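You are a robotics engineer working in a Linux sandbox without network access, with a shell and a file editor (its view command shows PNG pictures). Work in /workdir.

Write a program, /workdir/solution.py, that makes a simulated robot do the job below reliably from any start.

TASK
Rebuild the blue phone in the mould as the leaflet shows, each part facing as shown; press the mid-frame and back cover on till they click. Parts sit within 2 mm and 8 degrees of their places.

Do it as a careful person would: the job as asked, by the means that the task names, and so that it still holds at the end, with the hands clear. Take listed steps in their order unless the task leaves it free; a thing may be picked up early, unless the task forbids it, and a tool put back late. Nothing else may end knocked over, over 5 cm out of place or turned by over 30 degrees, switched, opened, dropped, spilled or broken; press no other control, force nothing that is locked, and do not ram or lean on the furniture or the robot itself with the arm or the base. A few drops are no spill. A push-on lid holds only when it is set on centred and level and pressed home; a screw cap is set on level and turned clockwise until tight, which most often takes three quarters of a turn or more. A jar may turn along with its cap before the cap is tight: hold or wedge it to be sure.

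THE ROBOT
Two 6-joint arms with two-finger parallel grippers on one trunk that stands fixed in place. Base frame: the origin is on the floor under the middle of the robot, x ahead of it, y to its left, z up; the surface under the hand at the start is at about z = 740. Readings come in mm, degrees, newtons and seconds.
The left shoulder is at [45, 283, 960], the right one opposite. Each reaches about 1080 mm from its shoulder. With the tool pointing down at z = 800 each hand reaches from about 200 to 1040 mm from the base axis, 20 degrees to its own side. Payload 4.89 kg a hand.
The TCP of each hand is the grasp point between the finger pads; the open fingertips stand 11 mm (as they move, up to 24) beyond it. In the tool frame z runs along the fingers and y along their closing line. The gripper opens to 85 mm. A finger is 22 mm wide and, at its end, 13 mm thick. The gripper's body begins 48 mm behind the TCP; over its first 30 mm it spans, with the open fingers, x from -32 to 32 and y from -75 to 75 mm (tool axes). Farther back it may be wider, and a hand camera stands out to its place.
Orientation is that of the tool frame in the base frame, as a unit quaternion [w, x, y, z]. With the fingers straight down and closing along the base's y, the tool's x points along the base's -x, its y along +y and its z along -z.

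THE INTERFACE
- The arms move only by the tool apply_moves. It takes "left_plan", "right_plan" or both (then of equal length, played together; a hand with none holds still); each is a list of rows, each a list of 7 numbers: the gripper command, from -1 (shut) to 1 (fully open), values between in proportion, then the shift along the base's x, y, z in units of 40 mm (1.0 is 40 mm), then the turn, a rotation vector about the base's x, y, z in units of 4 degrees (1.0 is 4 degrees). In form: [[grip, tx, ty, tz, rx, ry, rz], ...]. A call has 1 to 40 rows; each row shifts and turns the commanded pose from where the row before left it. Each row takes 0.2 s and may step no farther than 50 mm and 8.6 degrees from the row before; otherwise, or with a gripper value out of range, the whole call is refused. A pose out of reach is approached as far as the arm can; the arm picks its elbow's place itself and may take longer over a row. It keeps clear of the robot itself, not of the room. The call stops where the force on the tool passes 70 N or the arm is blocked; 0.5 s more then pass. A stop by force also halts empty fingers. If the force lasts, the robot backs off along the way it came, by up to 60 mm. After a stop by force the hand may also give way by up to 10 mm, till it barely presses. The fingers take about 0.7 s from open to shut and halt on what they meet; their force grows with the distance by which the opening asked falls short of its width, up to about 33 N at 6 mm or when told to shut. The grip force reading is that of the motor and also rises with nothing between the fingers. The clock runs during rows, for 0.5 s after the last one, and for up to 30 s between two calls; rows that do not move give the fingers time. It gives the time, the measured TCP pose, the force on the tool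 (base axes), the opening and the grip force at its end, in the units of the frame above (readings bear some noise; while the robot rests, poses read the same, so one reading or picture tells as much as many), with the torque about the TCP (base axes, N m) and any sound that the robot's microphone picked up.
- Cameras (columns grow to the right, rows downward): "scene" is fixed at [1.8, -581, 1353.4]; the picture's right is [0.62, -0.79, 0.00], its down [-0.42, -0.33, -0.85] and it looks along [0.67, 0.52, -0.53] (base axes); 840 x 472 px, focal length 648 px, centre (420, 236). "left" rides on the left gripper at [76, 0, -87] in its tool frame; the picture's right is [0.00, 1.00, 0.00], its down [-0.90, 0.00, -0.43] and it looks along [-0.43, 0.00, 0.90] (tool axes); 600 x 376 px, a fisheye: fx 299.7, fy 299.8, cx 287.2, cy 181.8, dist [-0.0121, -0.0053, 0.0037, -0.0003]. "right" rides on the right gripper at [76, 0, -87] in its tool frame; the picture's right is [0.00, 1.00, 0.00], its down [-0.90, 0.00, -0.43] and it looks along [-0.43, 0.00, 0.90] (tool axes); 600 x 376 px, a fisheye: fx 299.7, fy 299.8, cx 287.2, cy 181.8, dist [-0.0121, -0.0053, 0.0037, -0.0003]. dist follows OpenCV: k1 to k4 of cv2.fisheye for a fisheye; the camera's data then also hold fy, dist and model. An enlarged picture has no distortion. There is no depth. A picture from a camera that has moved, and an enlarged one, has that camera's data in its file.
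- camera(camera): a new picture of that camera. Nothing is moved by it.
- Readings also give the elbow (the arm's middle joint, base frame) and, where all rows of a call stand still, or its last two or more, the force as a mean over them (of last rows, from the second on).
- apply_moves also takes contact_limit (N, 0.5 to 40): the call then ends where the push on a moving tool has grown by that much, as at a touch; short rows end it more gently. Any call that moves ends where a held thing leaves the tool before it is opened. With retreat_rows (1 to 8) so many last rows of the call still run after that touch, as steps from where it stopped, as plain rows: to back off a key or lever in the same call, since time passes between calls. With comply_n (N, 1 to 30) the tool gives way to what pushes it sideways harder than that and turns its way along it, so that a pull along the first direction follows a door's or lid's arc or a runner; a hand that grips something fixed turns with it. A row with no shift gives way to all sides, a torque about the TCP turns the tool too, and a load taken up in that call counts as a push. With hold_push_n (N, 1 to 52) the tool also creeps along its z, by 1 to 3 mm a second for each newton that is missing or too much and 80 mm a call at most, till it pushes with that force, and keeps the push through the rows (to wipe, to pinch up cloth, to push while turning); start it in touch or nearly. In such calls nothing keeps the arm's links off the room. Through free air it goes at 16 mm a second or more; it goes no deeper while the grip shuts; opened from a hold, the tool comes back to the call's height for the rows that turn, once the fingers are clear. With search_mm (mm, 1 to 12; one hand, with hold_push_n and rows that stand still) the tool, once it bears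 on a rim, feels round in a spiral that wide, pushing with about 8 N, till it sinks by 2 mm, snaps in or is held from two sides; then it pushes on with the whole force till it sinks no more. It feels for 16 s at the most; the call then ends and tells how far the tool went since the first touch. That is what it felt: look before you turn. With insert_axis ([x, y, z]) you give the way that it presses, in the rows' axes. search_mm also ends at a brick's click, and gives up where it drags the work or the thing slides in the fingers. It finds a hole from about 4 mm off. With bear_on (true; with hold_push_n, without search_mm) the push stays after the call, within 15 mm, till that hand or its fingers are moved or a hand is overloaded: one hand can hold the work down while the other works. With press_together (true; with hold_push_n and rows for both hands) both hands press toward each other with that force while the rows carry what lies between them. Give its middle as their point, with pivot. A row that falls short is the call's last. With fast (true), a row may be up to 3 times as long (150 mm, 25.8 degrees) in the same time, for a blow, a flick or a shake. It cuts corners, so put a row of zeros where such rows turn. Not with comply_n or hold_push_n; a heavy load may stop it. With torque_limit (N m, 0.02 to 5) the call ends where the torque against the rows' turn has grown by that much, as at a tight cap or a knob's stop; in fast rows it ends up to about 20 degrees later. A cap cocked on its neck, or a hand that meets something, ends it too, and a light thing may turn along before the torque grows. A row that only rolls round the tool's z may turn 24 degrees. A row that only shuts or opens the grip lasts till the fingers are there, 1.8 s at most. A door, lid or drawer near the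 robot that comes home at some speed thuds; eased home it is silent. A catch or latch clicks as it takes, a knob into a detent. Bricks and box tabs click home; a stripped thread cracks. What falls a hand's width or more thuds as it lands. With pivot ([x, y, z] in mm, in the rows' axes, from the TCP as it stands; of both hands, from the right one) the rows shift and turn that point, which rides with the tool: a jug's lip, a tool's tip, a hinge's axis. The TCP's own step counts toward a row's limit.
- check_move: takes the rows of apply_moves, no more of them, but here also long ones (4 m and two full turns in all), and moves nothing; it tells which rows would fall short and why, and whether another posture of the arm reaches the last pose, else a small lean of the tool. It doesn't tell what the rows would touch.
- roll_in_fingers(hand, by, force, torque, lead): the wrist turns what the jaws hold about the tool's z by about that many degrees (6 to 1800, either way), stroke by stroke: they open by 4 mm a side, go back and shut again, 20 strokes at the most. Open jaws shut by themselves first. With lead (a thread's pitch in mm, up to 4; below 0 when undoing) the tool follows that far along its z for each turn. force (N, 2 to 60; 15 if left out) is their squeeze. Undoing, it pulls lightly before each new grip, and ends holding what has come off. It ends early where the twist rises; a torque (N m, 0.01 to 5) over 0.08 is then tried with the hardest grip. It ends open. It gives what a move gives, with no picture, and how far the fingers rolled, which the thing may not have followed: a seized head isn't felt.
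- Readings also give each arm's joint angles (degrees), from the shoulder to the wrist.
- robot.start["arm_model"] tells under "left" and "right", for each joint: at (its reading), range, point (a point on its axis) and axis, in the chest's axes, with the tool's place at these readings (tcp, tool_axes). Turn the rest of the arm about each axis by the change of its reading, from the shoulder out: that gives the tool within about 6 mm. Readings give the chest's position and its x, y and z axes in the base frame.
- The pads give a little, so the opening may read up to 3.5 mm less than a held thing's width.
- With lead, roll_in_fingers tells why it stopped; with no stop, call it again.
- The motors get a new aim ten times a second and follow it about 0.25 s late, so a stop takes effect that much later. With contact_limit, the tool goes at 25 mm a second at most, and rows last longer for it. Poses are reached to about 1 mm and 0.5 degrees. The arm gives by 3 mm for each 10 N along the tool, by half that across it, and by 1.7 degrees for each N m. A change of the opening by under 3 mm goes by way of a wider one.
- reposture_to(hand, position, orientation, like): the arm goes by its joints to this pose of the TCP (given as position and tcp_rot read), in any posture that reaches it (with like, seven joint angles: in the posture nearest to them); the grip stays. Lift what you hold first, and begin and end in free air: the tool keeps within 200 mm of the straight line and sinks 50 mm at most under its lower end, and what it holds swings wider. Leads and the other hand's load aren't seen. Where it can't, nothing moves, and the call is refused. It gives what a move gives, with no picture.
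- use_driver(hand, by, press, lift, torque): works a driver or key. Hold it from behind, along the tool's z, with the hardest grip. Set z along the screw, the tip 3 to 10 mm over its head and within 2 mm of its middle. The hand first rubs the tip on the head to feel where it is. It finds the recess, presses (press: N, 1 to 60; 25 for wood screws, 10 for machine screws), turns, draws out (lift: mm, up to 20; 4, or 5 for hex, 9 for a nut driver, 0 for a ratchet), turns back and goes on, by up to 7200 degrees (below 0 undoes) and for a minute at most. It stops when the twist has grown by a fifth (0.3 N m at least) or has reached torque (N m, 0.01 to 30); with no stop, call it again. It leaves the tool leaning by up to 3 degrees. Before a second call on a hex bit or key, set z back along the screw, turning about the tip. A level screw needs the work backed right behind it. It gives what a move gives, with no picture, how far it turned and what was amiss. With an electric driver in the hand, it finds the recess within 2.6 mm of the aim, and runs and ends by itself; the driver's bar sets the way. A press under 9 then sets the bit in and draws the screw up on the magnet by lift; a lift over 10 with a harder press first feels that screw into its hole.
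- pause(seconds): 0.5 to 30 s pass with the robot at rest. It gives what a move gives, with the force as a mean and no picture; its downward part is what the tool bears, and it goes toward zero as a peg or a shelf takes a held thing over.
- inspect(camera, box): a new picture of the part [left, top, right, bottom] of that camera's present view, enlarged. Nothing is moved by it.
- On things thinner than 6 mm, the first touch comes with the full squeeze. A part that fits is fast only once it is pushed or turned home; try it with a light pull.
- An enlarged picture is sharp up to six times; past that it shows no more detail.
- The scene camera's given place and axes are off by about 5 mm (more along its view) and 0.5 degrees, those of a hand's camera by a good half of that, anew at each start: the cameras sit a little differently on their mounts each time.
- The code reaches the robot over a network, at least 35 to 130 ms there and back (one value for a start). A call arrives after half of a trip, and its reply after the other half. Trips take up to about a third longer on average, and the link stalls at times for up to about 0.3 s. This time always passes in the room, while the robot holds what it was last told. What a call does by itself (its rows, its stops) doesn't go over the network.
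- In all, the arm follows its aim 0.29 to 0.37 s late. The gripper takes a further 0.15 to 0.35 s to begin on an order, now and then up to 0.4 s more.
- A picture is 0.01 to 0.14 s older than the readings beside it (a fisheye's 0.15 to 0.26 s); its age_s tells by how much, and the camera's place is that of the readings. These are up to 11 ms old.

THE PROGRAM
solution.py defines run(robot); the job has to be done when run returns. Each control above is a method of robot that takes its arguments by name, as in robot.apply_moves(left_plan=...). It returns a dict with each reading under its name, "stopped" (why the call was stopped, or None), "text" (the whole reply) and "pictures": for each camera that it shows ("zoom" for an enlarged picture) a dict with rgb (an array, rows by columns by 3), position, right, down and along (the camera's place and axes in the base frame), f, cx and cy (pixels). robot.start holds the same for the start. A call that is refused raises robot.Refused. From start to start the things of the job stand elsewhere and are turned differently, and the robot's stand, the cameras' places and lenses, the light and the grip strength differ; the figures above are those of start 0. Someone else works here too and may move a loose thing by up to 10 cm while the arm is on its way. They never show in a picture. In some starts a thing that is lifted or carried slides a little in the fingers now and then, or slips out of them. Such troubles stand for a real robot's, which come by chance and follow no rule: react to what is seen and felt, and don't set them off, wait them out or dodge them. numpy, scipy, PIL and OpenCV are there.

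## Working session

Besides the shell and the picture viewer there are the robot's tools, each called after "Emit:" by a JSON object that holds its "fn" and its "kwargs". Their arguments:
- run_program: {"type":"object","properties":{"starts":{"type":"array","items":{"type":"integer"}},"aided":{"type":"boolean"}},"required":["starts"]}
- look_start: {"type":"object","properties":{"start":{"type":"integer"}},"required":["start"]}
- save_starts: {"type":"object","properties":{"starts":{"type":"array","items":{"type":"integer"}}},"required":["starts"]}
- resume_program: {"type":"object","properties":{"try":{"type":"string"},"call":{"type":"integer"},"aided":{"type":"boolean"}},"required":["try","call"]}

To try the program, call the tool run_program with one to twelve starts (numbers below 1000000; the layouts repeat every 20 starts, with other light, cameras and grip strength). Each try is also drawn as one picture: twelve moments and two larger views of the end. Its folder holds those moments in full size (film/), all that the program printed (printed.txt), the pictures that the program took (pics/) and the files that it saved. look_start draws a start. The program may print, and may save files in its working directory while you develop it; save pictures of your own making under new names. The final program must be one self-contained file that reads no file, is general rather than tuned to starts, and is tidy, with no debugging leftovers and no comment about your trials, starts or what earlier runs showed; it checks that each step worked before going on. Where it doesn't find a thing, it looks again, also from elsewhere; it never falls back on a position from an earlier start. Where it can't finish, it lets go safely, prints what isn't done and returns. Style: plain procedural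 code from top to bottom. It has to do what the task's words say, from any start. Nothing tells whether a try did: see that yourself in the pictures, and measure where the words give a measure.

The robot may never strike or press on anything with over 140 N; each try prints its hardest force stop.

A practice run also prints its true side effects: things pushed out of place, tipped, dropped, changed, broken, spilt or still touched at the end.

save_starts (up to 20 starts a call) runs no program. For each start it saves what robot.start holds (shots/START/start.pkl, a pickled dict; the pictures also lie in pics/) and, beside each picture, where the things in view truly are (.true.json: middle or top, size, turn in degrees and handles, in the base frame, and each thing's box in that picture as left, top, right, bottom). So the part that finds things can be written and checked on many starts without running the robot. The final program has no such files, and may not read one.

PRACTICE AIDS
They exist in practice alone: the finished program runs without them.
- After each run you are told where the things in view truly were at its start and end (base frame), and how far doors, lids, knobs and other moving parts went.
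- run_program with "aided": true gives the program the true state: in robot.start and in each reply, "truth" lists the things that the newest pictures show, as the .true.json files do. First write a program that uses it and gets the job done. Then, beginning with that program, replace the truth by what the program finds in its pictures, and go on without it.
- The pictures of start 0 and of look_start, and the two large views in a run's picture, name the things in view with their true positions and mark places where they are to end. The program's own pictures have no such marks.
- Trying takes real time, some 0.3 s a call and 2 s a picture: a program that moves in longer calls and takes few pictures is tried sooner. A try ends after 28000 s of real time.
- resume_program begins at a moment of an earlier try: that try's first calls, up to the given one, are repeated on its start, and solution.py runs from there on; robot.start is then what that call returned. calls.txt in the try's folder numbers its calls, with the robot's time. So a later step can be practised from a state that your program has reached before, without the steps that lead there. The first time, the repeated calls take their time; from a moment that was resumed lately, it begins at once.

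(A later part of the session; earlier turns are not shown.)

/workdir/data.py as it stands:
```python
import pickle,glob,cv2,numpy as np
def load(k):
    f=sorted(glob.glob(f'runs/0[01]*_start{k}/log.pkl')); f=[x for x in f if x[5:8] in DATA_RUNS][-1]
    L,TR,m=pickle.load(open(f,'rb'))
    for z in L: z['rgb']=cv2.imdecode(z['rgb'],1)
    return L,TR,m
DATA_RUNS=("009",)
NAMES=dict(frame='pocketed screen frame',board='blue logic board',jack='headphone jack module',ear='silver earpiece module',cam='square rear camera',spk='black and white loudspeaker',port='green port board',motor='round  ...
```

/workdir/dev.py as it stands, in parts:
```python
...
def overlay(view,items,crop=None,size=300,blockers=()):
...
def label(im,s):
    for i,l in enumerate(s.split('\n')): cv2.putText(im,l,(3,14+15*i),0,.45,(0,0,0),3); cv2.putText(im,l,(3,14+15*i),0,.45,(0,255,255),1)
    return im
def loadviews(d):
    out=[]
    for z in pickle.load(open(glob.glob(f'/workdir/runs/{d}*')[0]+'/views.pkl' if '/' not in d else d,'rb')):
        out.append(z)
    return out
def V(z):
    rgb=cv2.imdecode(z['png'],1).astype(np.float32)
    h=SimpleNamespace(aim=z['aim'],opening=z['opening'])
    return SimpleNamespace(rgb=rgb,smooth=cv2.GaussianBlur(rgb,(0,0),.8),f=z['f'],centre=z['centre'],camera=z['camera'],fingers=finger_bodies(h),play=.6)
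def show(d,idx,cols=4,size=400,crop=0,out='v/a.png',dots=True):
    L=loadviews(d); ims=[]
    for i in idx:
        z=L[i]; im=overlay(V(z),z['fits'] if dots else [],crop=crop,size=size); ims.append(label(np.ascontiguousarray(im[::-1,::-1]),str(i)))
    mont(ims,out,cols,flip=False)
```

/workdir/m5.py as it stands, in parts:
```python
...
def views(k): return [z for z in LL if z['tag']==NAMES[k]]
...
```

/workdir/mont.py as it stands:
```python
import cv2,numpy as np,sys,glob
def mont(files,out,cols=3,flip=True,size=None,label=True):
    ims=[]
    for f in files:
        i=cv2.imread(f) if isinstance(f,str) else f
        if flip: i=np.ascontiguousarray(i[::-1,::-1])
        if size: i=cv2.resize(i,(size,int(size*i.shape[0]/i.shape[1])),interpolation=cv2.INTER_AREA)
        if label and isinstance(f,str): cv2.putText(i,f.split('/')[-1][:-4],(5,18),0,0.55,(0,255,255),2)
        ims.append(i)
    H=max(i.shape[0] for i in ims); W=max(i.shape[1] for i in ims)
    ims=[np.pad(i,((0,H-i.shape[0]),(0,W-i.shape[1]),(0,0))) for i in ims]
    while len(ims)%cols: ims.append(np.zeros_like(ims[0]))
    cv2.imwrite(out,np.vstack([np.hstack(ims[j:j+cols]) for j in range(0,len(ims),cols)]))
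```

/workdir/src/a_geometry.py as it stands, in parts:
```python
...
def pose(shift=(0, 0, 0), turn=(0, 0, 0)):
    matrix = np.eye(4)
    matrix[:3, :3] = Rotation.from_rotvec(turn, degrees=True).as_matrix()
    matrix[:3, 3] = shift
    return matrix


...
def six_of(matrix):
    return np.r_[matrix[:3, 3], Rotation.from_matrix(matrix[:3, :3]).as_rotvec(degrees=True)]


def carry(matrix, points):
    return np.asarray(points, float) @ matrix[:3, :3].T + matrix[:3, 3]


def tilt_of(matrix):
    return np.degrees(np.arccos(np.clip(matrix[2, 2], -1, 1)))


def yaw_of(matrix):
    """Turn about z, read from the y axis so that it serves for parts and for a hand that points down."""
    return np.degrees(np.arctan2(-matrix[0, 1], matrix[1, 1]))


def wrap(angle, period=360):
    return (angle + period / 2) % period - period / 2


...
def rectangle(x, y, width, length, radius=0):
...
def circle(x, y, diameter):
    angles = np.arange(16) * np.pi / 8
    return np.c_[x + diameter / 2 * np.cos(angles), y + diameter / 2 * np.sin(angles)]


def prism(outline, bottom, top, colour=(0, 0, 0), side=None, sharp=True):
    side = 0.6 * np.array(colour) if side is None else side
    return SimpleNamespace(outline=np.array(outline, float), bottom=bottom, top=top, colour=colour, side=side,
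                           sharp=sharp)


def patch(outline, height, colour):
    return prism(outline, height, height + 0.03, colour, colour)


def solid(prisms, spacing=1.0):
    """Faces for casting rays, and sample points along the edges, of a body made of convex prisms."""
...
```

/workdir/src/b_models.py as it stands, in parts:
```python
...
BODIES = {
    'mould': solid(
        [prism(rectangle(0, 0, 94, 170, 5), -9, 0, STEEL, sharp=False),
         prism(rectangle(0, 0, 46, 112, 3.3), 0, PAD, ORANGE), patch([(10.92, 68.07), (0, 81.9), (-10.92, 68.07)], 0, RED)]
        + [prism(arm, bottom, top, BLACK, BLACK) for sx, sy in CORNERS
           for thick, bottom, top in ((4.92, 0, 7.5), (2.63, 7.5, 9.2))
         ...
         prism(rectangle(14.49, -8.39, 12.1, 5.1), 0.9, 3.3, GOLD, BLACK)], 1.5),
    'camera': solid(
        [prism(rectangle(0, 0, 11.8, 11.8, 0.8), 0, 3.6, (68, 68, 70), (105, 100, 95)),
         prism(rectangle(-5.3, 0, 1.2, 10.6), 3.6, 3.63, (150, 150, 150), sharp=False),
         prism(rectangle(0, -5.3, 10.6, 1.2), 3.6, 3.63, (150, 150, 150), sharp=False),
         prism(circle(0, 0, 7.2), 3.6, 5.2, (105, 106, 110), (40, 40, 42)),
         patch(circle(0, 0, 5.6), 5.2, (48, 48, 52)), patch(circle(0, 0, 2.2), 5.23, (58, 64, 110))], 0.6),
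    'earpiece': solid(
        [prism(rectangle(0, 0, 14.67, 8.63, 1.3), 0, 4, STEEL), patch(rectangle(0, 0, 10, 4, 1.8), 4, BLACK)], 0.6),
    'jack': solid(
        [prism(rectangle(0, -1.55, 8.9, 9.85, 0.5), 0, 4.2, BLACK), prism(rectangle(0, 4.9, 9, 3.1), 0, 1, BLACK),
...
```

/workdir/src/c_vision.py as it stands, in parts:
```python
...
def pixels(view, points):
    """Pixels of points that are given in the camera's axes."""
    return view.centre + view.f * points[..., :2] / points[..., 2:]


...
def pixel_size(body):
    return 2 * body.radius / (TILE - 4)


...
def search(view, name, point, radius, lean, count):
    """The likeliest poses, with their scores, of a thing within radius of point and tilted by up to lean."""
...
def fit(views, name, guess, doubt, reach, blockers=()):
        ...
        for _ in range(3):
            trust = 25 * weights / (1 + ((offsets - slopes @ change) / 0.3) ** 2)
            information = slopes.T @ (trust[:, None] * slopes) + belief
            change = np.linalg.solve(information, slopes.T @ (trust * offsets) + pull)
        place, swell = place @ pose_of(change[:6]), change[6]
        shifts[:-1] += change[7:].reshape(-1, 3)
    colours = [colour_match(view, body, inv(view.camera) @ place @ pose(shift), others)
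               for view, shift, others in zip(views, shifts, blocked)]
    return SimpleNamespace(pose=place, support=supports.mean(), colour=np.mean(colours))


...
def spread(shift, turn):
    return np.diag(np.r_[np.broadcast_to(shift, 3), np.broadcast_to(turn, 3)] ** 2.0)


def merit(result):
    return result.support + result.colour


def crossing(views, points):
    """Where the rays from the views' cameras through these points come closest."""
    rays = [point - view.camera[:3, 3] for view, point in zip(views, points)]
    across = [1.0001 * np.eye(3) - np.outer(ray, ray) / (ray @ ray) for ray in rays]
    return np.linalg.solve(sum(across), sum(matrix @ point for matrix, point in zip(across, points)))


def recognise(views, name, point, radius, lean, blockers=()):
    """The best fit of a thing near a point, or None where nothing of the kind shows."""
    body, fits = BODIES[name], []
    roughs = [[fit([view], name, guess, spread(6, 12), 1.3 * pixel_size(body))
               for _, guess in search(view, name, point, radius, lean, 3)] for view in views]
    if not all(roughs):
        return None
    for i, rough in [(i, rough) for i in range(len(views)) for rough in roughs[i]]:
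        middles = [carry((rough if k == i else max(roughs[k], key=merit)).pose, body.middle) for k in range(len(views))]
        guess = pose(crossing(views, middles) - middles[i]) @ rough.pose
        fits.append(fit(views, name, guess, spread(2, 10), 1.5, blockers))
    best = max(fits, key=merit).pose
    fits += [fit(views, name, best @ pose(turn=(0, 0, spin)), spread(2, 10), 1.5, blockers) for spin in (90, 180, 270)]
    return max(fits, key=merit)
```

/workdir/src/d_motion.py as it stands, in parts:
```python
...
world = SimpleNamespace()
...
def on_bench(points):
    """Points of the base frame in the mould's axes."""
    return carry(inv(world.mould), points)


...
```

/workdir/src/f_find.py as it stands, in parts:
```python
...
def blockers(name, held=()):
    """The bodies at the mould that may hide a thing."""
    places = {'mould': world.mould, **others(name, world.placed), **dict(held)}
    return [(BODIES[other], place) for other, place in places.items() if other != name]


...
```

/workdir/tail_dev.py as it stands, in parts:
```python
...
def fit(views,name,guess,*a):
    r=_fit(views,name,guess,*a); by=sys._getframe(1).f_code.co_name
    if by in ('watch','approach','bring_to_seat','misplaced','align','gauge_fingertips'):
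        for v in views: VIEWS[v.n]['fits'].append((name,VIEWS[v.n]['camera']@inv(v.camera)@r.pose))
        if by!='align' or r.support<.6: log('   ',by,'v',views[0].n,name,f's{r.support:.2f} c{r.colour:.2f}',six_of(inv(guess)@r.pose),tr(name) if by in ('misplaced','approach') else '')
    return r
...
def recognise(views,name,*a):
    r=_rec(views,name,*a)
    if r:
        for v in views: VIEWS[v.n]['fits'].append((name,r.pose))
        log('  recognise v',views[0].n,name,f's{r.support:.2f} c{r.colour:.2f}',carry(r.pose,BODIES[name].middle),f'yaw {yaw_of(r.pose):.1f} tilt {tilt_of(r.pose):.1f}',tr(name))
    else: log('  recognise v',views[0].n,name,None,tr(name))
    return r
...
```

```bash
cd /workdir && rm -rf src_old && cp -r src src_old && cat > q.py <<'E'
from dev import *
show('016_start13',[52,53,55,56,69,70,99,100],cols=4,size=420,crop=0,dots=False)
E
python q.py; grep -n "~\|recognise" runs/016_start13/log.txt | head -22 | cut -c1-200;  grep "recognise" runs/016_start1/log.txt | grep camera | cut -c1-200
```

```text
1:[3]   recognise v 0 mould s0.74 c0.90 [494.19 -48.75 745.05] yaw -90.1 tilt 0.1 None
2:[5]   recognise v 1 mould s0.94 c0.92 [487.23 -51.61 746.04] yaw -90.0 tilt 0.3 None
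3:[7]   recognise v 2 mould s0.98 c0.93 [491.54 -52.65 746.36] yaw -90.1 tilt 0.3 None
4:[9]   recognise v 3 mould s0.96 c0.91 [493.17 -48.31 745.79] yaw -90.0 tilt 0.4 None
5:[11]   recognise v 4 mould s0.99 c0.91 [488.2  -47.32 746.52] yaw -90.0 tilt 0.1 None
7:[14]   recognise v 5 mould s0.98 c0.90 [492.26 -49.74 753.5 ] yaw -89.9 tilt 0.3 None
8:[16]   recognise v 6 mould s0.96 c0.90 [488.63 -49.03 753.28] yaw -89.8 tilt 0.3 None
9:[18]   recognise v 7 mould s0.98 c0.91 [487.14 -51.41 754.  ] yaw -89.8 tilt 0.3 None
10:[20]   recognise v 8 mould s0.97 c0.92 [490.76 -51.39 753.16] yaw -89.8 tilt 0.3 None
13:[41]   recognise v 17 back cover s0.77 c0.53 [577.96 187.77 749.83] yaw -94.0 tilt 9.5 ([578.0, 188.0, 750.0], -94.0, 10)
14:[41]   recognise v 17 back cover s0.77 c0.53 [577.96 187.77 749.83] yaw -94.0 tilt 9.5 ([578.0, 188.0, 750.0], -94.0, 10)
17:[45]   recognise v 19 mid-frame s0.89 c0.93 [454.57 235.59 747.71] yaw -174.4 tilt 5.5 ([454.0, 236.0, 749.0], -174.0, 5)
20:[50]   recognise v 21 screen frame s0.95 c0.88 [ 368.22 -156.99  745.75] yaw -6.3 tilt 4.0 ([369.0, -158.0, 745.0], -6.0, 4)
23:[55]   recognise v 23 battery s0.86 c0.88 [344.13 166.63 747.2 ] yaw -132.4 tilt 11.8 ([345.0, 167.0, 748.0], -132.0, 12)
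26:[59]   recognise v 25 logic board s0.67 c0.79 [389.61  55.91 750.7 ] yaw -130.7 tilt 14.6 ([391.0, 56.0, 751.0], -129.0, 15)
29:[64]   recognise v 27 port board s0.84 c0.64 [ 356.88 -339.13  742.36] yaw -99.0 tilt 0.2 ([358.0, -339.0, 742.0], -99.0, 0)
32:[68]   recognise v 29 speaker s0.91 c0.89 [ 532.79 -258.68  748.11] yaw 86.4 tilt 0.6 ([532.0, -259.0, 745.0], -94.0, 0)
35:[72]   recognise v 31 camera s0.75 c0.64 [465.16 -81.18 754.28] yaw -132.8 tilt 1.9 ([466.0, -82.0, 752.0], -133.0, 0)
36:[72]   recognise v 31 camera s0.75 c0.64 [465.16 -81.18 754.28] yaw -132.8 tilt 1.9 ([466.0, -82.0, 752.0], -133.0, 0)
39:[76]   recognise v 33 earpiece s0.74 c0.89 [444.09  17.86 744.56] yaw -131.9 tilt 1.6 ([444.0, 17.0, 742.0], 48.0, 0)
42:[80]   recognise v 35 jack s0.78 c0.73 [ 439.   -240.96  747.5 ] yaw 5.5 tilt 0.6 ([440.0, -241.0, 745.0], 5.0, 0)
45:[84]   recognise v 37 motor s0.19 c0.47 [568.22 -48.51 746.89] yaw 100.3 tilt 26.3 ([568.0, -315.0, 745.0], 0.0, 90)
[70]   recognise v 31 camera s0.25 c0.42 [647.66  78.99 748.74] yaw 101.3 tilt 10.4 ([648.0, 78.0, 743.0], 15.0, 0)
[70]   recognise v 31 camera s0.25 c0.42 [647.66  78.99 748.74] yaw 101.3 tilt 10.4 ([648.0, 78.0, 743.0], 15.0, 0)
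[74]   recognise v 33 camera s0.37 c0.35 [551.88  71.51 751.69] yaw -89.7 tilt 1.7 ([648.0, 78.0, 743.0], 15.0, 0)
[74]   recognise v 33 camera s0.19 c0.05 [547.81  75.88 755.2 ] yaw 50.5 tilt 75.0 ([648.0, 78.0, 743.0], 15.0, 0)
[79]   recognise v 35 camera s0.22 c0.49 [553.3   92.34 745.97] yaw 2.7 tilt 65.4 ([648.0, 78.0, 743.0], 15.0, 0)
[79]   recognise v 35 camera s0.00 c0.00 [563.97 102.33 701.11] yaw -176.9 tilt 96.7 ([648.0, 78.0, 743.0], 15.0, 0)
[83]   recognise v 37 camera s0.10 c0.08 [546.42 125.13 758.65] yaw -173.5 tilt 59.0 ([648.0, 78.0, 743.0], 15.0, 0)
[83]   recognise v 37 camera s0.00 c0.00 [559.31 105.37 714.43] yaw -71.0 tilt 53.1 ([648.0, 78.0, 743.0], 15.0, 0)
[87]   recognise v 39 camera s0.75 c0.61 [646.35  78.39 743.31] yaw 14.9 tilt 0.3 ([648.0, 78.0, 743.0], 15.0, 0)
[87]   recognise v 39 camera s0.75 c0.61 [646.35  78.39 743.31] yaw 14.9 tilt 0.3 ([648.0, 78.0, 743.0], 15.0, 0)
[230]   recognise v 92 camera s0.75 c0.73 [648.73  77.48 743.87] yaw 14.6 tilt 0.5 ([648.0, 78.0, 743.0], 15.0, 0)
```

View /workdir/v/a.png

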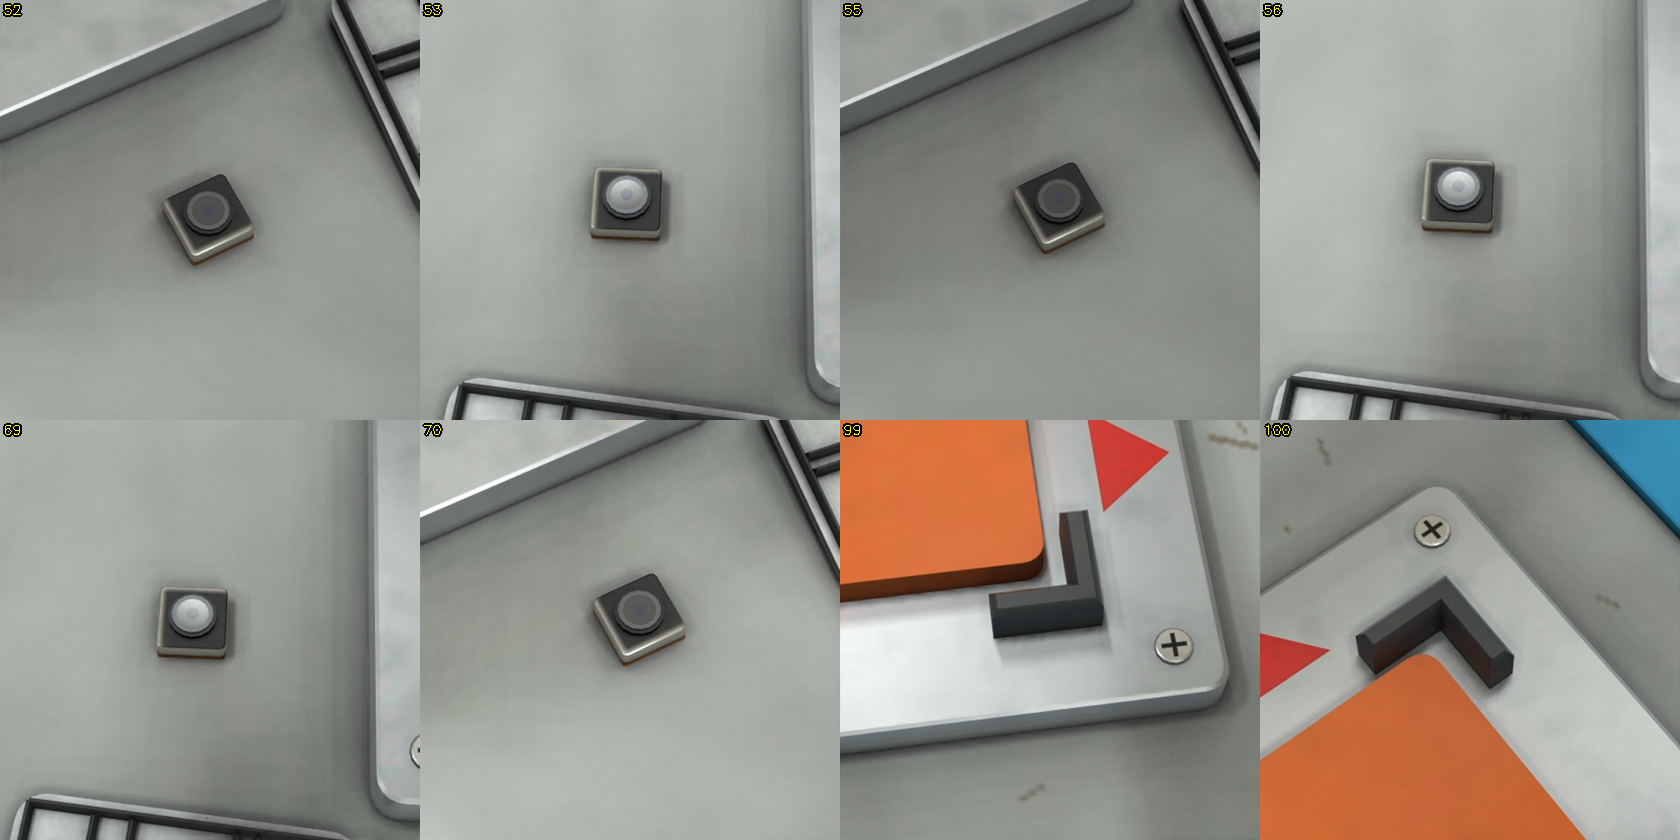

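```bash
cd /workdir && cat > q.py <<'E'
from dev import *
ims=[]
for d in ['016_start13','016_start1','016_start2','016_start3','016_start8','016_start19','013_start4','013_start0']:
    L=loadviews(d+'/' if 0 else f'/workdir/runs/{d}/views.pkl'); n=0
    for i,z in enumerate(L):
        t=z['truth'].get('square rear camera')
        if z['by']=='view_from' and t and norm(np.array(t['centre'])-z['point'])<10 and norm(z['camera'][:3,3]-z['point'])<260 and n<4:
            v=V(z); c=pixels(v,carry(inv(v.camera),t['centre'])); r=int(v.f*11/norm(z['camera'][:3,3]-z['point']))
            im=cv2.resize(cv2.getRectSubPix(v.rgb[...,::-1].astype(np.uint8),(2*r,2*r),tuple(map(float,c))),(210,210),interpolation=cv2.INTER_CUBIC)
            ims.append(label(np.ascontiguousarray(im[::-1,::-1]),f'{d[4:]} {i} y{t["yaw"]:.0f} t{t["tilt"]}')); n+=1
mont(ims,'v/a.png',8,flip=False)
E
python q.py
```

```text
(no output)
```

View /workdir/v/a.png

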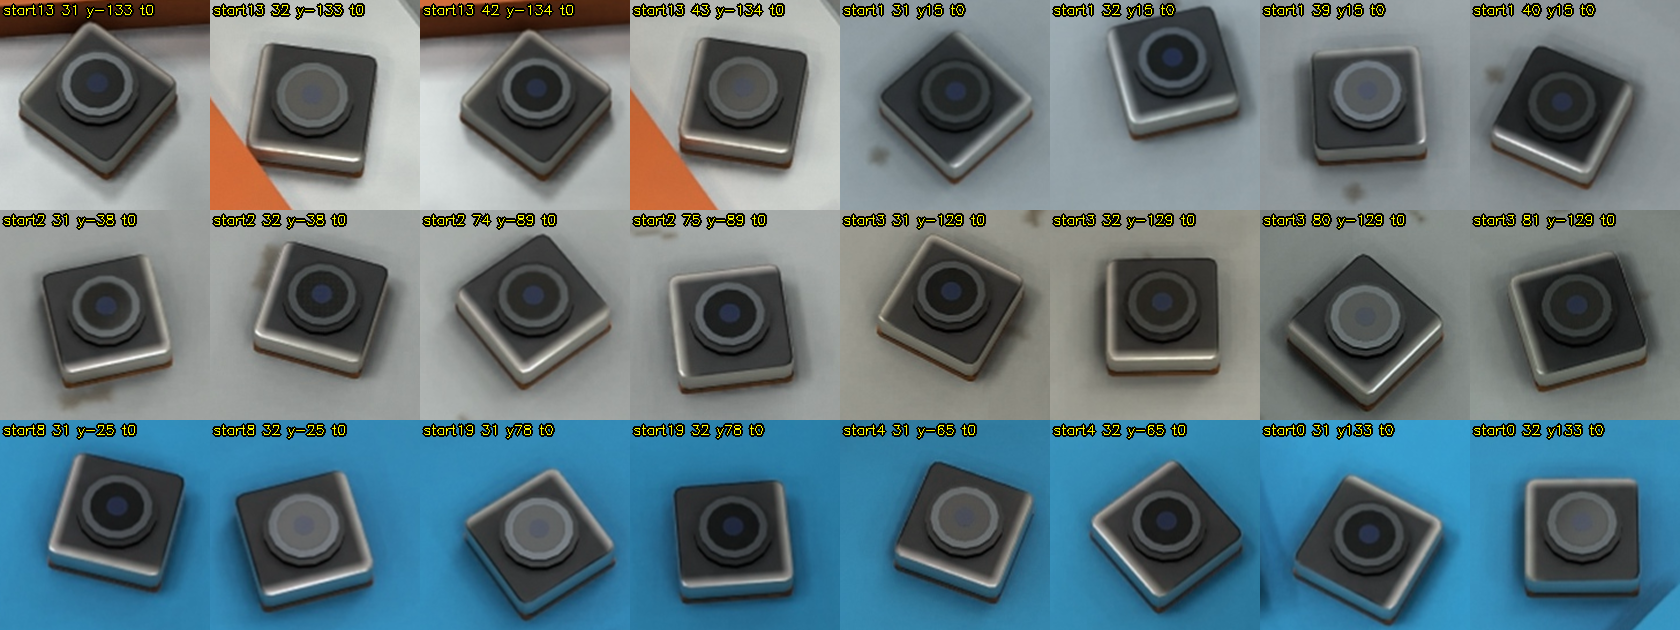

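```bash
cd /workdir && cat > t8.py <<'E'
# recognition on saved close view pairs: python t8.py name [neg]
from dev import *
TN={'screen frame':'pocketed screen frame','logic board':'blue logic board','jack':'headphone jack module','earpiece':'silver earpiece module','camera':'square rear camera','speaker':'black and white loudspeaker','port board':'green port board','motor':'round vibration motor','battery':'yellow-banded battery','mid-frame':'small mid-frame','back cover':'blue back cover'}
def pairs(pattern='01[3-9]*'):
    for d in sorted(glob.glob('/workdir/runs/'+pattern)):
        try: L=pickle.load(open(d+'/views.pkl','rb'))
        except Exception: continue
        i=0
        while i<len(L)-1:
            a,b=L[i],L[i+1]
            if a['by']==b['by']=='view_from' and np.allclose(a['point'],b['point']) and a['mould'] is not None and i>9 and norm(a['camera'][:3,3]-a['point'])<300:
                yield d.split('/')[-1],i,a,b; i+=1
            i+=1
def setworld(z):
    world.mould=z['mould']; world.parts=dict(z['parts']); world.placed=list(z['placed']); world.failed=[]
if __name__=='__main__':
    name=sys.argv[1]; neg=len(sys.argv)>2; M=[]
    for d,i,a,b in pairs():
        t=b['truth'].get(TN[name])
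        if not t or not a['fits'] or a['fits'][0][0]!=name or name in a['placed']: continue
        near=norm(np.array(t['centre'])-a['point'])<20
        if near==neg: continue
        setworld(a); vs=[V(a),V(b)]
        r=recognise(vs,name,a['point'],22,180 if neg or t['tilt']>55 else 60,blockers(name))
        if r is None: print(d,i,None); continue
        c=carry(r.pose,BODIES[name].middle); M.append(merit(r))
        print(d,i,f's{r.support:.2f} c{r.colour:.2f} m{merit(r):.2f}',(c-t['centre']).round(1) if not neg else on_bench(c).round(),f'dyaw {wrap(yaw_of(r.pose)-t["yaw"]):.0f} tilt {tilt_of(r.pose):.0f}/{t["tilt"]}')
    print('merit min/mean/max',np.min(M).round(2),np.mean(M).round(2),np.max(M).round(2))
E
time python t8.py camera
```

```text
013_start0 31 s0.78 c0.58 m1.36 [-0.5 -0.7 -2.4] dyaw 0 tilt 1/0
013_start4 31 s0.79 c0.59 m1.38 [ 1.1 -1.  -0.1] dyaw -1 tilt 2/0
016_start1 31 s0.48 c0.58 m1.05 [-0.9  0.9  5.2] dyaw 1 tilt 4/0
016_start1 39 s0.74 c0.61 m1.35 [-1.6  0.4  0.3] dyaw -0 tilt 0/0
016_start1 92 s0.75 c0.73 m1.47 [ 0.7 -0.5  0.9] dyaw -0 tilt 1/0
016_start13 31 s0.75 c0.64 m1.39 [-0.8  0.8  2.3] dyaw 0 tilt 2/0
016_start13 42 s0.74 c0.68 m1.42 [-0.5 -0.8  1.6] dyaw -0 tilt 1/0
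016_start13 45 s0.72 c0.65 m1.37 [-0.2  0.1  1.5] dyaw -0 tilt 1/0
016_start13 48 s0.74 c0.68 m1.42 [-1.9 -0.4  2.7] dyaw -0 tilt 2/0
016_start13 52 s0.41 c0.25 m0.66 [ 2.7 -4.4 -9.9] dyaw -0 tilt 3/0
016_start13 55 s0.48 c0.47 m0.95 [ 0.3 -3.6 -3. ] dyaw 0 tilt 3/0
016_start13 69 s0.28 c0.32 m0.60 [ 3.9 -3.7 -3.2] dyaw -92 tilt 12/0
016_start19 31 s0.77 c0.51 m1.28 [-0.4 -0.5 -1.7] dyaw 1 tilt 0/0
016_start2 31 s0.81 c0.78 m1.59 [0.9 0.4 1.2] dyaw 0 tilt 1/0
016_start2 74 s0.83 c0.78 m1.61 [-0.6 -1.3  0.6] dyaw -1 tilt 2/0
016_start3 31 s0.80 c0.72 m1.52 [-0.9 -0.4  1.6] dyaw -0 tilt 1/0
016_start3 80 s0.80 c0.57 m1.36 [ 0.7  0.2 -1.6] dyaw -0 tilt 1/0
016_start8 31 s0.78 c0.55 m1.33 [ 0.3  1.3 -1.3] dyaw -0 tilt 1/0
merit min/mean/max 0.6 1.29 1.61
real	0m33.692s
user	0m54.114s
sys	0m1.665s
```

```bash
cd /workdir && cat > q.py <<'E'
from t8 import *
ims=[]
for d,i,a,b in pairs('016_start1*'):
    if (d,i) not in [('016_start13',52),('016_start13',55),('016_start13',69),('016_start1',31)]: continue
    setworld(a); t=b['truth'][TN['camera']]; P=pose(np.array(t['centre'])-[0,0,2.6],(0,0,t['yaw'])); P[2,3]=740
    for z in a,b:
        v=V(z); r=recognise([v],'camera',np.array(t['centre']),12,30)
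        eye=v.camera[:3,3]; c=carry(r.pose,BODIES['camera'].middle); c2=eye+(c-eye)*(742.6-eye[2])/(c[2]-eye[2])
        print(d,i,f's{r.support:.2f} c{r.colour:.2f}',c,c2,t['centre'],six_of(z['aim']))
        ims.append(overlay(v,[('camera',r.pose)],size=400))
mont(ims,'v/a.png',4,flip=False)
E
python q.py
```

```text
016_start1 31 s0.75 c0.70 [646.94  77.45 745.14] [647.96  76.9  742.6 ] [648.0, 78.0, 743.0] [631.83  85.03 857.09  45.34 174.2    0.05]
016_start1 31 s0.81 c0.79 [649.72  79.85 748.23] [649.81  82.53 742.6 ] [648.0, 78.0, 743.0] [ 644.86   60.61  857.08  128.15 -126.33   -0.05]
016_start13 52 s0.80 c0.60 [374.25 -65.14 740.53] [373.41 -64.71 742.6 ] [374.0, -64.0, 743.0] [358.34 -56.06 861.35  42.27 174.95  -0.05]
016_start13 52 s0.51 c0.25 [374.2  -65.33 741.54] [374.23 -65.82 742.6 ] [374.0, -64.0, 743.0] [ 374.65  -85.    861.29 -130.3   124.13    0.03]
016_start13 55 s0.79 c0.58 [376.02 -66.95 739.8 ] [374.86 -66.32 742.6 ] [374.0, -64.0, 743.0] [359.36 -55.44 858.13  42.34 174.95  -0.  ]
016_start13 55 s0.24 c0.54 [374.22 -71.38 744.04] [374.17 -70.74 742.6 ] [374.0, -64.0, 743.0] [ 376.06  -84.46  858.26 -130.29  124.14    0.  ]
016_start13 69 s0.59 c0.14 [374.62 -64.16 742.89] [374.61 -64.02 742.6 ] [374.0, -64.0, 743.0] [ 376.7   -87.7   864.4   130.23 -123.93   -0.18]
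016_start13 69 s0.80 c0.60 [377.01 -66.89 743.21] [377.26 -67.03 742.6 ] [374.0, -64.0, 743.0] [ 360.36  -54.38  859.17  -42.3  -174.92    0.08]
```

View /workdir/v/a.png

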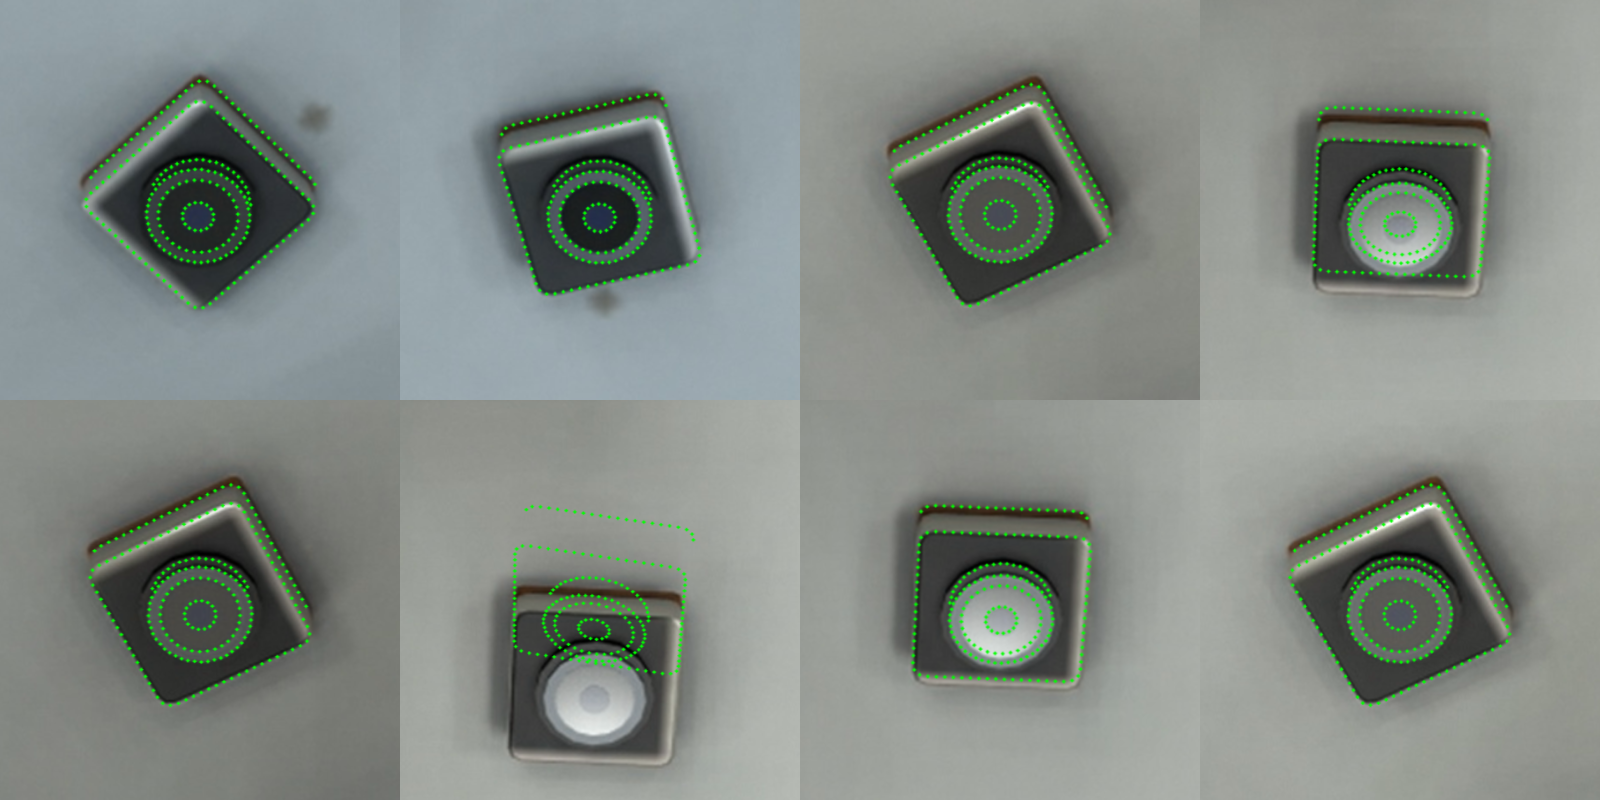

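```bash
cd /workdir && cat > q.py <<'E'
from t8 import *
rows=[]
for d,i,a,b in pairs():
    if not a['fits']: continue
    name=a['fits'][0][0]
    if name not in TN: continue
    t=b['truth'].get(TN[name])
    if not t or t['tilt']>1 or norm(np.array(t['centre'])-a['point'])>20 or name in ('back cover',): continue
    if name in a['placed']: continue
    setworld(a); P=a['fits'][-1][1]; P=pose(t['centre'],(0,0,t['yaw']))@pose(-BODIES[name].middle); es=[]
    for z in a,b:
        v=V(z); r=max([fit([v],name,pose(s)@P,spread((3,3,.3),(.3,.3,2)),3) for s in [(0,0,0),(3,0,0),(-3,0,0),(0,3,0),(0,-3,0)]],key=merit)
        e=carry(r.pose,BODIES[name].middle)-t['centre']; es.append((r.support,e))
    if min(es[0][0],es[1][0])>.6:
        rows.append((norm(es[0][1][:2]-es[1][1][:2]),d,i,name,a['side'],es[0][1][:2],es[1][1][:2],a['point'].round(),round(yaw_of(a['aim'])),round(yaw_of(b['aim']))))
rows.sort(key=lambda r:-r[0])
for r in rows[:22]: print(round(r[0],1),*r[1:])
print(len(rows),np.percentile([r[0] for r in rows],[50,75,90]))
print('rms first',np.sqrt(np.mean([r[5]**2 for r in rows])),'second',np.sqrt(np.mean([r[6]**2 for r in rows])))
E
python q.py
```

```text
3.9 016_start13 35 jack right [2.17 2.14] [-0.38 -0.81] [ 445. -245.  742.] 67 -53
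3.6 016_start13 29 speaker right [ 0.55 -1.92] [1.43 1.62] [ 532. -261.  749.] -56 64
3.5 016_start1 27 port board right [ 0.55 -1.41] [0.6  2.14] [367. -83. 741.] -28 91
3.5 016_start1 29 speaker right [-0.26  1.04] [ 2.61 -0.88] [406. -33. 749.] 94 -26
3.4 016_start19 55 earpiece right [ 1.75 -1.12] [-0.78  1.2 ] [428.  -8. 751.] 95 -25
3.3 016_start3 137 speaker right [-0.24 -2.87] [ 2.08 -0.53] [626. 109. 745.] -26 94
3.3 016_start2 146 battery left [ 0.32 -2.46] [-0.34  0.77] [576.  48. 761.] 36 -84
3.2 016_start3 35 jack right [0.4 1.7] [ 0.07 -1.53] [ 393. -188.  743.] 77 -43
3.2 016_start13 33 earpiece right [2.4  0.18] [-0.02  2.22] [443.  15. 745.] -24 96
3.0 016_start8 126 jack right [-1.4 -1.7] [ 1.45 -2.71] [609.  -0. 742.] -33 87
2.8 016_start19 40 earpiece right [-1.29  0.9 ] [ 1.01 -0.69] [417.  13. 751.] -23 97
2.7 016_start2 37 motor right [2.2  0.97] [-0.35  0.05] [ 648. -181.  739.] 71 -49
2.7 013_start4 31 camera right [-1.66 -1.29] [ 1. -1.] [ 514. -165.  752.] -45 75
2.6 016_start2 23 battery left [0.27 2.44] [ 0.31 -0.21] [602. 294. 745.] 60 -60
2.5 016_start8 122 jack right [-1.25  1.01] [ 0.69 -0.63] [ 668. -112.  742.] -44 76
2.5 016_start3 31 camera right [0.9 1.4] [-0.3  -0.81] [720. -44. 748.] 80 -40
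2.5 013_start0 31 camera right [-0.3  -2.22] [-1.16  0.15] [ 681. -152.  747.] 73 -47
2.4 013_start0 29 speaker left [-1.13  0.38] [1.24 0.9 ] [445. -71. 747.] 20 -100
2.4 016_start8 29 speaker right [-0.65  0.8 ] [1.75 0.43] [ 687. -157.  742.] -48 72
2.2 016_start3 37 motor right [-1.29 -1.57] [ 0.9  -1.95] [ 420. -162.  736.] -41 79
2.2 016_start3 142 speaker right [1.05 0.81] [-0.31 -0.95] [616. 109. 745.] 94 -26
2.2 016_start19 37 motor right [ 0.04 -1.5 ] [-0.85  0.5 ] [ 684. -250.  743.] 64 -56
87 [1.7  2.18 3.08]
rms first 1.065566002189308 second 0.9554191929498896
```

```bash
cd /workdir && python - <<'E'
import re
p='src/c_vision.py'; s=open(p).read()
old=s[s.index("def crossing"):]
new='''def crossing(views, points):
    """Where the rays from the views' cameras through these points come closest, and by how much each misses it."""
    rays = [point - view.camera[:3, 3] for view, point in zip(views, points)]
    across = [1.0001 * np.eye(3) - np.outer(ray, ray) / (ray @ ray) for ray in rays]
    middle = np.linalg.solve(sum(across), sum(matrix @ point for matrix, point in zip(across, points)))
    return middle, [matrix @ (middle - point) for matrix, point in zip(across, points)]


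def recognise(views, name, point, radius, lean, blockers=()):
    """The best fit of a thing near a point, or None where nothing of the kind shows."""
    body, fits = BODIES[name], []
    roughs = [[fit([view], name, guess, spread(6, 12), 1.3 * pixel_size(body))
               for _, guess in search(view, name, point, radius, lean, 3)] for view in views]
    if not all(roughs):
        return None
    for i, rough in [(i, rough) for i in range(len(views)) for rough in roughs[i]]:
        middles = [carry((rough if k == i else max(roughs[k], key=merit)).pose, body.middle) for k in range(len(views))]
        middle, misses = crossing(views, middles)
        agreeing = [SimpleNamespace(**{**vars(view), 'camera': pose(miss.clip(-2.5, 2.5)) @ view.camera})
                    for view, miss in zip(views, misses)]
        fits.append(fit(agreeing, name, pose(middle - middles[i]) @ rough.pose, spread(2, 10), 1.5, blockers))
    best = max(fits, key=merit)
    fits += [fit(best.views, name, best.pose @ pose(turn=(0, 0, spin)), spread(2, 10), 1.5, blockers)
             for spin in (90, 180, 270)]
    return max(fits, key=merit)


'''
s=s.replace(old,new).replace("return SimpleNamespace(pose=place, support=supports.mean(), colour=np.mean(colours))","return SimpleNamespace(pose=place, support=supports.mean(), colour=np.mean(colours), views=views)")
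open(p,'w').write(s)
p='src/b_models.py'; s=open(p).read()
old=s[s.index("    'camera': solid("):s.index("    'earpiece': solid(")]
new='''    'camera': solid(
        [prism(rectangle(0, 0, 11.8, 11.8, 0.8), 0, 3.6, (68, 68, 70), (125, 125, 120)),
         prism(rectangle(0, 0, 11.9, 11.9, 0.8), 0, 0.9, (85, 58, 38), (85, 58, 38)),
         patch(rectangle(-5.35, 0, 1.1, 10.8), 3.6, (155, 153, 148)),
         patch(rectangle(0, -5.35, 10.8, 1.1), 3.6, (155, 153, 148)),
         prism(circle(0, 0, 7.9), 3.6, 4.8, (45, 45, 46), (45, 45, 46), sharp=False),
         prism(circle(0, 0, 7.2), 4.8, 5.2, (110, 113, 116), (45, 45, 46)),
         patch(circle(0, 0, 5.6), 5.2, (64, 64, 66)), patch(circle(0, 0, 2.2), 5.23, (66, 72, 112))], 0.6),
'''
open(p,'w').write(s.replace(old,new))
E
python t8.py camera; python t8.py camera neg
```

```text
013_start0 31 s0.74 c0.60 m1.35 [-0.3 -0.5 -2.1] dyaw 0 tilt 1/0
013_start4 31 s0.70 c0.60 m1.30 [-0.2 -1.4 -0.3] dyaw -1 tilt 2/0
016_start1 31 s0.74 c0.76 m1.50 [-0.1  1.   4.6] dyaw -0 tilt 2/0
016_start1 39 s0.74 c0.71 m1.44 [-0.9  0.2  0.5] dyaw 0 tilt 1/0
016_start1 92 s0.70 c0.74 m1.44 [ 0.6 -0.5  0.7] dyaw -0 tilt 1/0
016_start13 31 s0.73 c0.73 m1.47 [-1.   0.8  2.3] dyaw 0 tilt 2/0
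016_start13 42 s0.73 c0.75 m1.48 [ 0.1 -0.5  2. ] dyaw -0 tilt 1/0
016_start13 45 s0.70 c0.74 m1.44 [0.  0.2 1.7] dyaw -0 tilt 1/0
016_start13 48 s0.72 c0.76 m1.48 [-1.6 -0.2  2.9] dyaw -0 tilt 1/0
016_start13 52 s0.67 c0.61 m1.28 [-0.1 -0.8 -1. ] dyaw -0 tilt 2/0
016_start13 55 s0.69 c0.59 m1.28 [ 0.  -1.4  1.4] dyaw -0 tilt 2/0
016_start13 69 s0.68 c0.61 m1.29 [ 1.2 -2.1  4. ] dyaw -0 tilt 2/0
016_start19 31 s0.70 c0.53 m1.23 [-0.9 -0.7 -1.6] dyaw 0 tilt 1/0
016_start2 31 s0.75 c0.80 m1.55 [0.2 0.2 1.2] dyaw 0 tilt 1/0
016_start2 74 s0.78 c0.79 m1.57 [-0.3 -1.2  0.7] dyaw -0 tilt 2/0
016_start3 31 s0.76 c0.76 m1.52 [-0.2 -0.1  1.9] dyaw -0 tilt 2/0
016_start3 80 s0.70 c0.63 m1.32 [ 0.3  0.2 -2.2] dyaw -1 tilt 5/0
016_start8 31 s0.72 c0.58 m1.29 [ 0.7  1.5 -1. ] dyaw -0 tilt 1/0
merit min/mean/max 1.23 1.4 1.57
016_start1 33 s0.17 c0.10 m0.28 [23. 54.  7.] dyaw 82 tilt 85/0
016_start1 35 s0.00 c0.00 m0.00 [ -3.  66. -30.] dyaw -6 tilt 89/0
016_start1 37 s0.00 c0.00 m0.00 [ -5.  68. -36.] dyaw 120 tilt 72/0
016_start13 57 s0.32 c0.18 m0.50 [  60. -118.  -18.] dyaw 141 tilt 108/0
016_start13 59 s0.14 c0.35 m0.48 [ 27. -57.  14.] dyaw -30 tilt 64/0
016_start13 71 s0.18 c0.07 m0.25 [23. 58.  3.] dyaw -171 tilt 90/0
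016_start13 73 s0.00 c0.00 m0.00 [-21.  61. -26.] dyaw 90 tilt 90/0
016_start13 83 s0.00 c0.00 m0.00 [-25.  58. -12.] dyaw -85 tilt 88/0
016_start13 85 s0.15 c0.08 m0.23 [-36. -53.  35.] dyaw 2 tilt 79/0
016_start13 87 s0.11 c0.06 m0.16 [24. 53. 16.] dyaw -41 tilt 58/0
016_start13 97 s0.24 c0.18 m0.42 [ 24. -56.   9.] dyaw 124 tilt 86/0
016_start13 99 s0.26 c0.17 m0.43 [24. 57. 11.] dyaw 85 tilt 75/0
merit min/mean/max 0.0 0.23 0.5
```

```bash
cd /workdir && for n in motor earpiece jack speaker "port board"; do echo "== $n"; python t8.py "$n" | sort -k5 | head -4;  python t8.py "$n" neg 2>/dev/null| tail -5; done; grep -n "motor" runs/016_start13/log.txt | head -12 | cut -c1-200
```

```text
== motor
merit min/mean/max 0.96 1.5 1.69
016_start13 39 s0.61 c0.35 m0.96 [-0.6  0.1  2.4] dyaw 90 tilt 91/90
016_start8 37 s0.79 c0.67 m1.46 [ 0.7 -1.6 -0.7] dyaw -89 tilt 1/0
016_start1 50 s0.80 c0.69 m1.49 [ 1.7  0.  -2.2] dyaw 13 tilt 1/0
016_start13 37 s0.20 c0.42 m0.61 [-2. 78. -2.] dyaw 146 tilt 37/90
merit min/mean/max 0.61 0.61 0.61
== earpiece
merit min/mean/max 1.36 1.76 1.89
016_start19 55 s0.68 c0.69 m1.36 [ 1.2 -0.7 -2.7] dyaw -0 tilt 3/0
016_start13 33 s0.74 c0.89 m1.63 [0.3 0.9 2.7] dyaw -180 tilt 2/0
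016_start3 91 s0.75 c0.92 m1.67 [ 0.6  0.3 -1.1] dyaw -180 tilt 0/0
== jack
merit min/mean/max 1.14 1.59 1.73
016_start19 35 s0.61 c0.53 m1.14 [ 0.1  0.6 -1.9] dyaw 0 tilt 58/58
016_start13 35 s0.78 c0.72 m1.50 [0.3 0.2 2.8] dyaw 0 tilt 1/0
013_start4 35 s0.80 c0.75 m1.54 [-0.6 -1.5  1.5] dyaw -0 tilt 1/0
== speaker
merit min/mean/max 1.77 1.83 1.88
016_start1 29 s0.90 c0.87 m1.77 [ 0.4 -0.4  4.1] dyaw 1 tilt 1/0
016_start19 29 s0.87 c0.91 m1.78 [-0.4  0.2 -1.2] dyaw 0 tilt 0/0
016_start3 142 s0.88 c0.91 m1.79 [ 0.6 -0.4 -0.1] dyaw -180 tilt 0/0
== port board
merit min/mean/max 1.44 1.5 1.59
013_start4 27 s0.85 c0.59 m1.44 [ 0.6 -1.3 -0.5] dyaw 0 tilt 0/0
016_start1 27 s0.84 c0.61 m1.45 [-0.1  0.1  3.4] dyaw 1 tilt 0/0
016_start8 153 s0.87 c0.57 m1.45 [-0.2 -0.1 -0.7] dyaw 0 tilt 0/0
44:[80] sightings motor 40 [[568.0, -53.0, 744.0]]
45:[84]   recognise v 37 motor s0.19 c0.47 [568.22 -48.51 746.89] yaw 100.3 tilt 26.3 ([568.0, -315.0, 745.0], 0.0, 90)
46:[84]   recognise v 37 motor s0.19 c0.47 [568.22 -48.51 746.89] yaw 100.3 tilt 26.3 ([568.0, -315.0, 745.0], 0.0, 90)
47:[84] sightings motor 180 [[568.0, -317.0, 743.0], [568.0, -53.0, 744.0]]
48:[88]   recognise v 39 motor s0.32 c-0.02 [ 567.82 -316.23  745.07] yaw -95.2 tilt 50.6 ([568.0, -315.0, 745.0], 0.0, 90)
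49:[88]   recognise v 39 motor s0.63 c0.36 [ 567.31 -314.94  747.38] yaw -90.1 tilt 90.6 ([568.0, -315.0, 745.0], 0.0, 90)
50:[88] find motor [ 567.31 -314.94  747.38] yaw -90.1 tilt 90.6 ([568.0, -315.0, 745.0], 0.0, 90) cpu 117
123:[235] END [('screen frame', ([369.0, -158.0, 745.0], -6.0, 4)), ('logic board', ([391.0, 56.0, 751.0], -129.0, 15)), ('camera', ([374.0, -64.0, 743.0], -90.0, 0)), ('earpiece', ([444.0, 17.0, 742.
```

```bash
cd /workdir && cat data.py | head -40; cat > q.py <<'E'
import json,glob,numpy as np
for s in range(20):
    T={}
    for f in glob.glob(f'shots/{s}/**/*.true.json',recursive=True):
        d=json.load(open(f)); d=d.get('things',d) if isinstance(d,dict) else d
        for t in d: T[t['name']]=t
    if s==0: print(list(T))
    m=[t for n,t in T.items() if 'mould' in n]
    print(s,' '.join(f"{n.split()[-1][:5]}:{t.get('tilt')}/{t['centre'][2]:.0f}" for n,t in T.items() if 'centre' in t and (t.get('tilt',0)>1 or t['centre'][2]>748)))
E
python q.py
```

```text
import pickle,glob,cv2,numpy as np
def load(k):
    f=sorted(glob.glob(f'runs/0[01]*_start{k}/log.pkl')); f=[x for x in f if x[5:8] in DATA_RUNS][-1]
    L,TR,m=pickle.load(open(f,'rb'))
    for z in L: z['rgb']=cv2.imdecode(z['rgb'],1)
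    return L,TR,m
DATA_RUNS=("009",)
NAMES=dict(frame='pocketed screen frame',board='blue logic board',jack='headphone jack module',ear='silver earpiece module',cam='square rear camera',spk='black and white loudspeaker',port='green port board',motor='round vibration motor',batt='yellow-banded battery',mid='small mid-frame',cover='blue back cover')
['pocketed screen frame', 'blue logic board', 'headphone jack module', 'silver earpiece module', 'square rear camera', 'black and white loudspeaker', 'green port board', 'round vibration motor', 'yellow-banded battery', 'small mid-frame', 'blue back cover', 'orange narrow plug', 'label', 'label feeder', 'orange wide plug', 'orange test lead']
0 frame:2/745 board:32/748 batte:8/749 mid-f:9/749 cover:7/750 plug:90/743 label:0/815 feede:0/777 plug:90/744
1 frame:0/754 modul:16/744 motor:0/751 batte:14/750 mid-f:2/745 cover:7/753 plug:90/743 plug:90/744 leafl:0/873 feede:0/777
2 frame:9/751 board:25/751 mid-f:3/745 cover:7/750 label:0/815 feede:0/777 plug:90/743 plug:90/744 plug:90/743
3 frame:6/749 cover:8/754 plug:90/743 plug:90/744 plug:90/743 label:0/815
4 batte:0/753 mid-f:7/753 cover:5/750 plug:90/743 label:0/815 leafl:0/873 feede:0/777 plug:90/744
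5 frame:9/749 modul:0/751 batte:5/744 mid-f:8/750 cover:9/752 label:0/815 feede:0/777 plug:90/743 leafl:0/873 plug:90/744
6 frame:10/748 board:6/744 batte:26/752 mid-f:0/749 cover:10/750 label:0/815 feede:0/777
7 frame:10/753 motor:0/751 batte:11/750 mid-f:9/752 cover:7/749 label:0/815 feede:0/777 plug:90/743 leafl:0/873 plug:90/744
8 frame:5/748 board:26/749 batte:4/744 mid-f:2/745 feede:0/777 label:0/815 leafl:0/873 plug:90/743
9 board:15/752 batte:18/749 mid-f:3/745 cover:6/753 leafl:0/873 feede:0/777 label:0/815 plug:90/743 plug:90/744
10 frame:8/750 batte:15/748 mid-f:4/745 cover:8/752 plug:90/743 plug:90/744 plug:90/743 leafl:0/873 label:0/815
11 batte:5/744 mid-f:3/745 label:0/815 feede:0/777 leafl:0/873 plug:90/743 plug:90/744
12 frame:9/749 board:4/744 modul:0/751 board:0/751 mid-f:0/754 cover:2/746 leafl:0/873 plug:90/743 plug:90/744 feede:0/777
13 frame:4/745 board:15/751 camer:0/752 motor:90/745 batte:12/748 mid-f:5/749 cover:10/750 label:0/815 feede:0/777 plug:90/743 leafl:0/873 plug:90/744
14 frame:11/749 batte:6/748 mid-f:2/745 cover:8/751 leafl:0/873 plug:90/743 feede:0/777 label:0/815 plug:90/744
15 frame:10/754 batte:16/751 mid-f:4/748 cover:9/752 plug:90/743 leafl:0/873 plug:90/744 feede:0/777
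16 frame:12/750 board:29/748 louds:0/751 batte:9/750 mid-f:2/745 cover:3/750 label:0/815 feede:0/777 leafl:0/873 plug:90/743 plug:90/744
17 frame:6/748 board:5/744 louds:0/751 batte:19/752 mid-f:8/750 cover:0/755 leafl:0/873 label:0/815 feede:0/777 plug:90/743
18 frame:12/751 cover:8/752 plug:90/743 leafl:0/873 label:0/815 plug:90/744 feede:0/777
19 modul:58/749 modul:0/751 batte:17/749 mid-f:4/748 cover:2/747 feede:0/777 label:0/815 leafl:0/873 plug:90/743 plug:90/744
```

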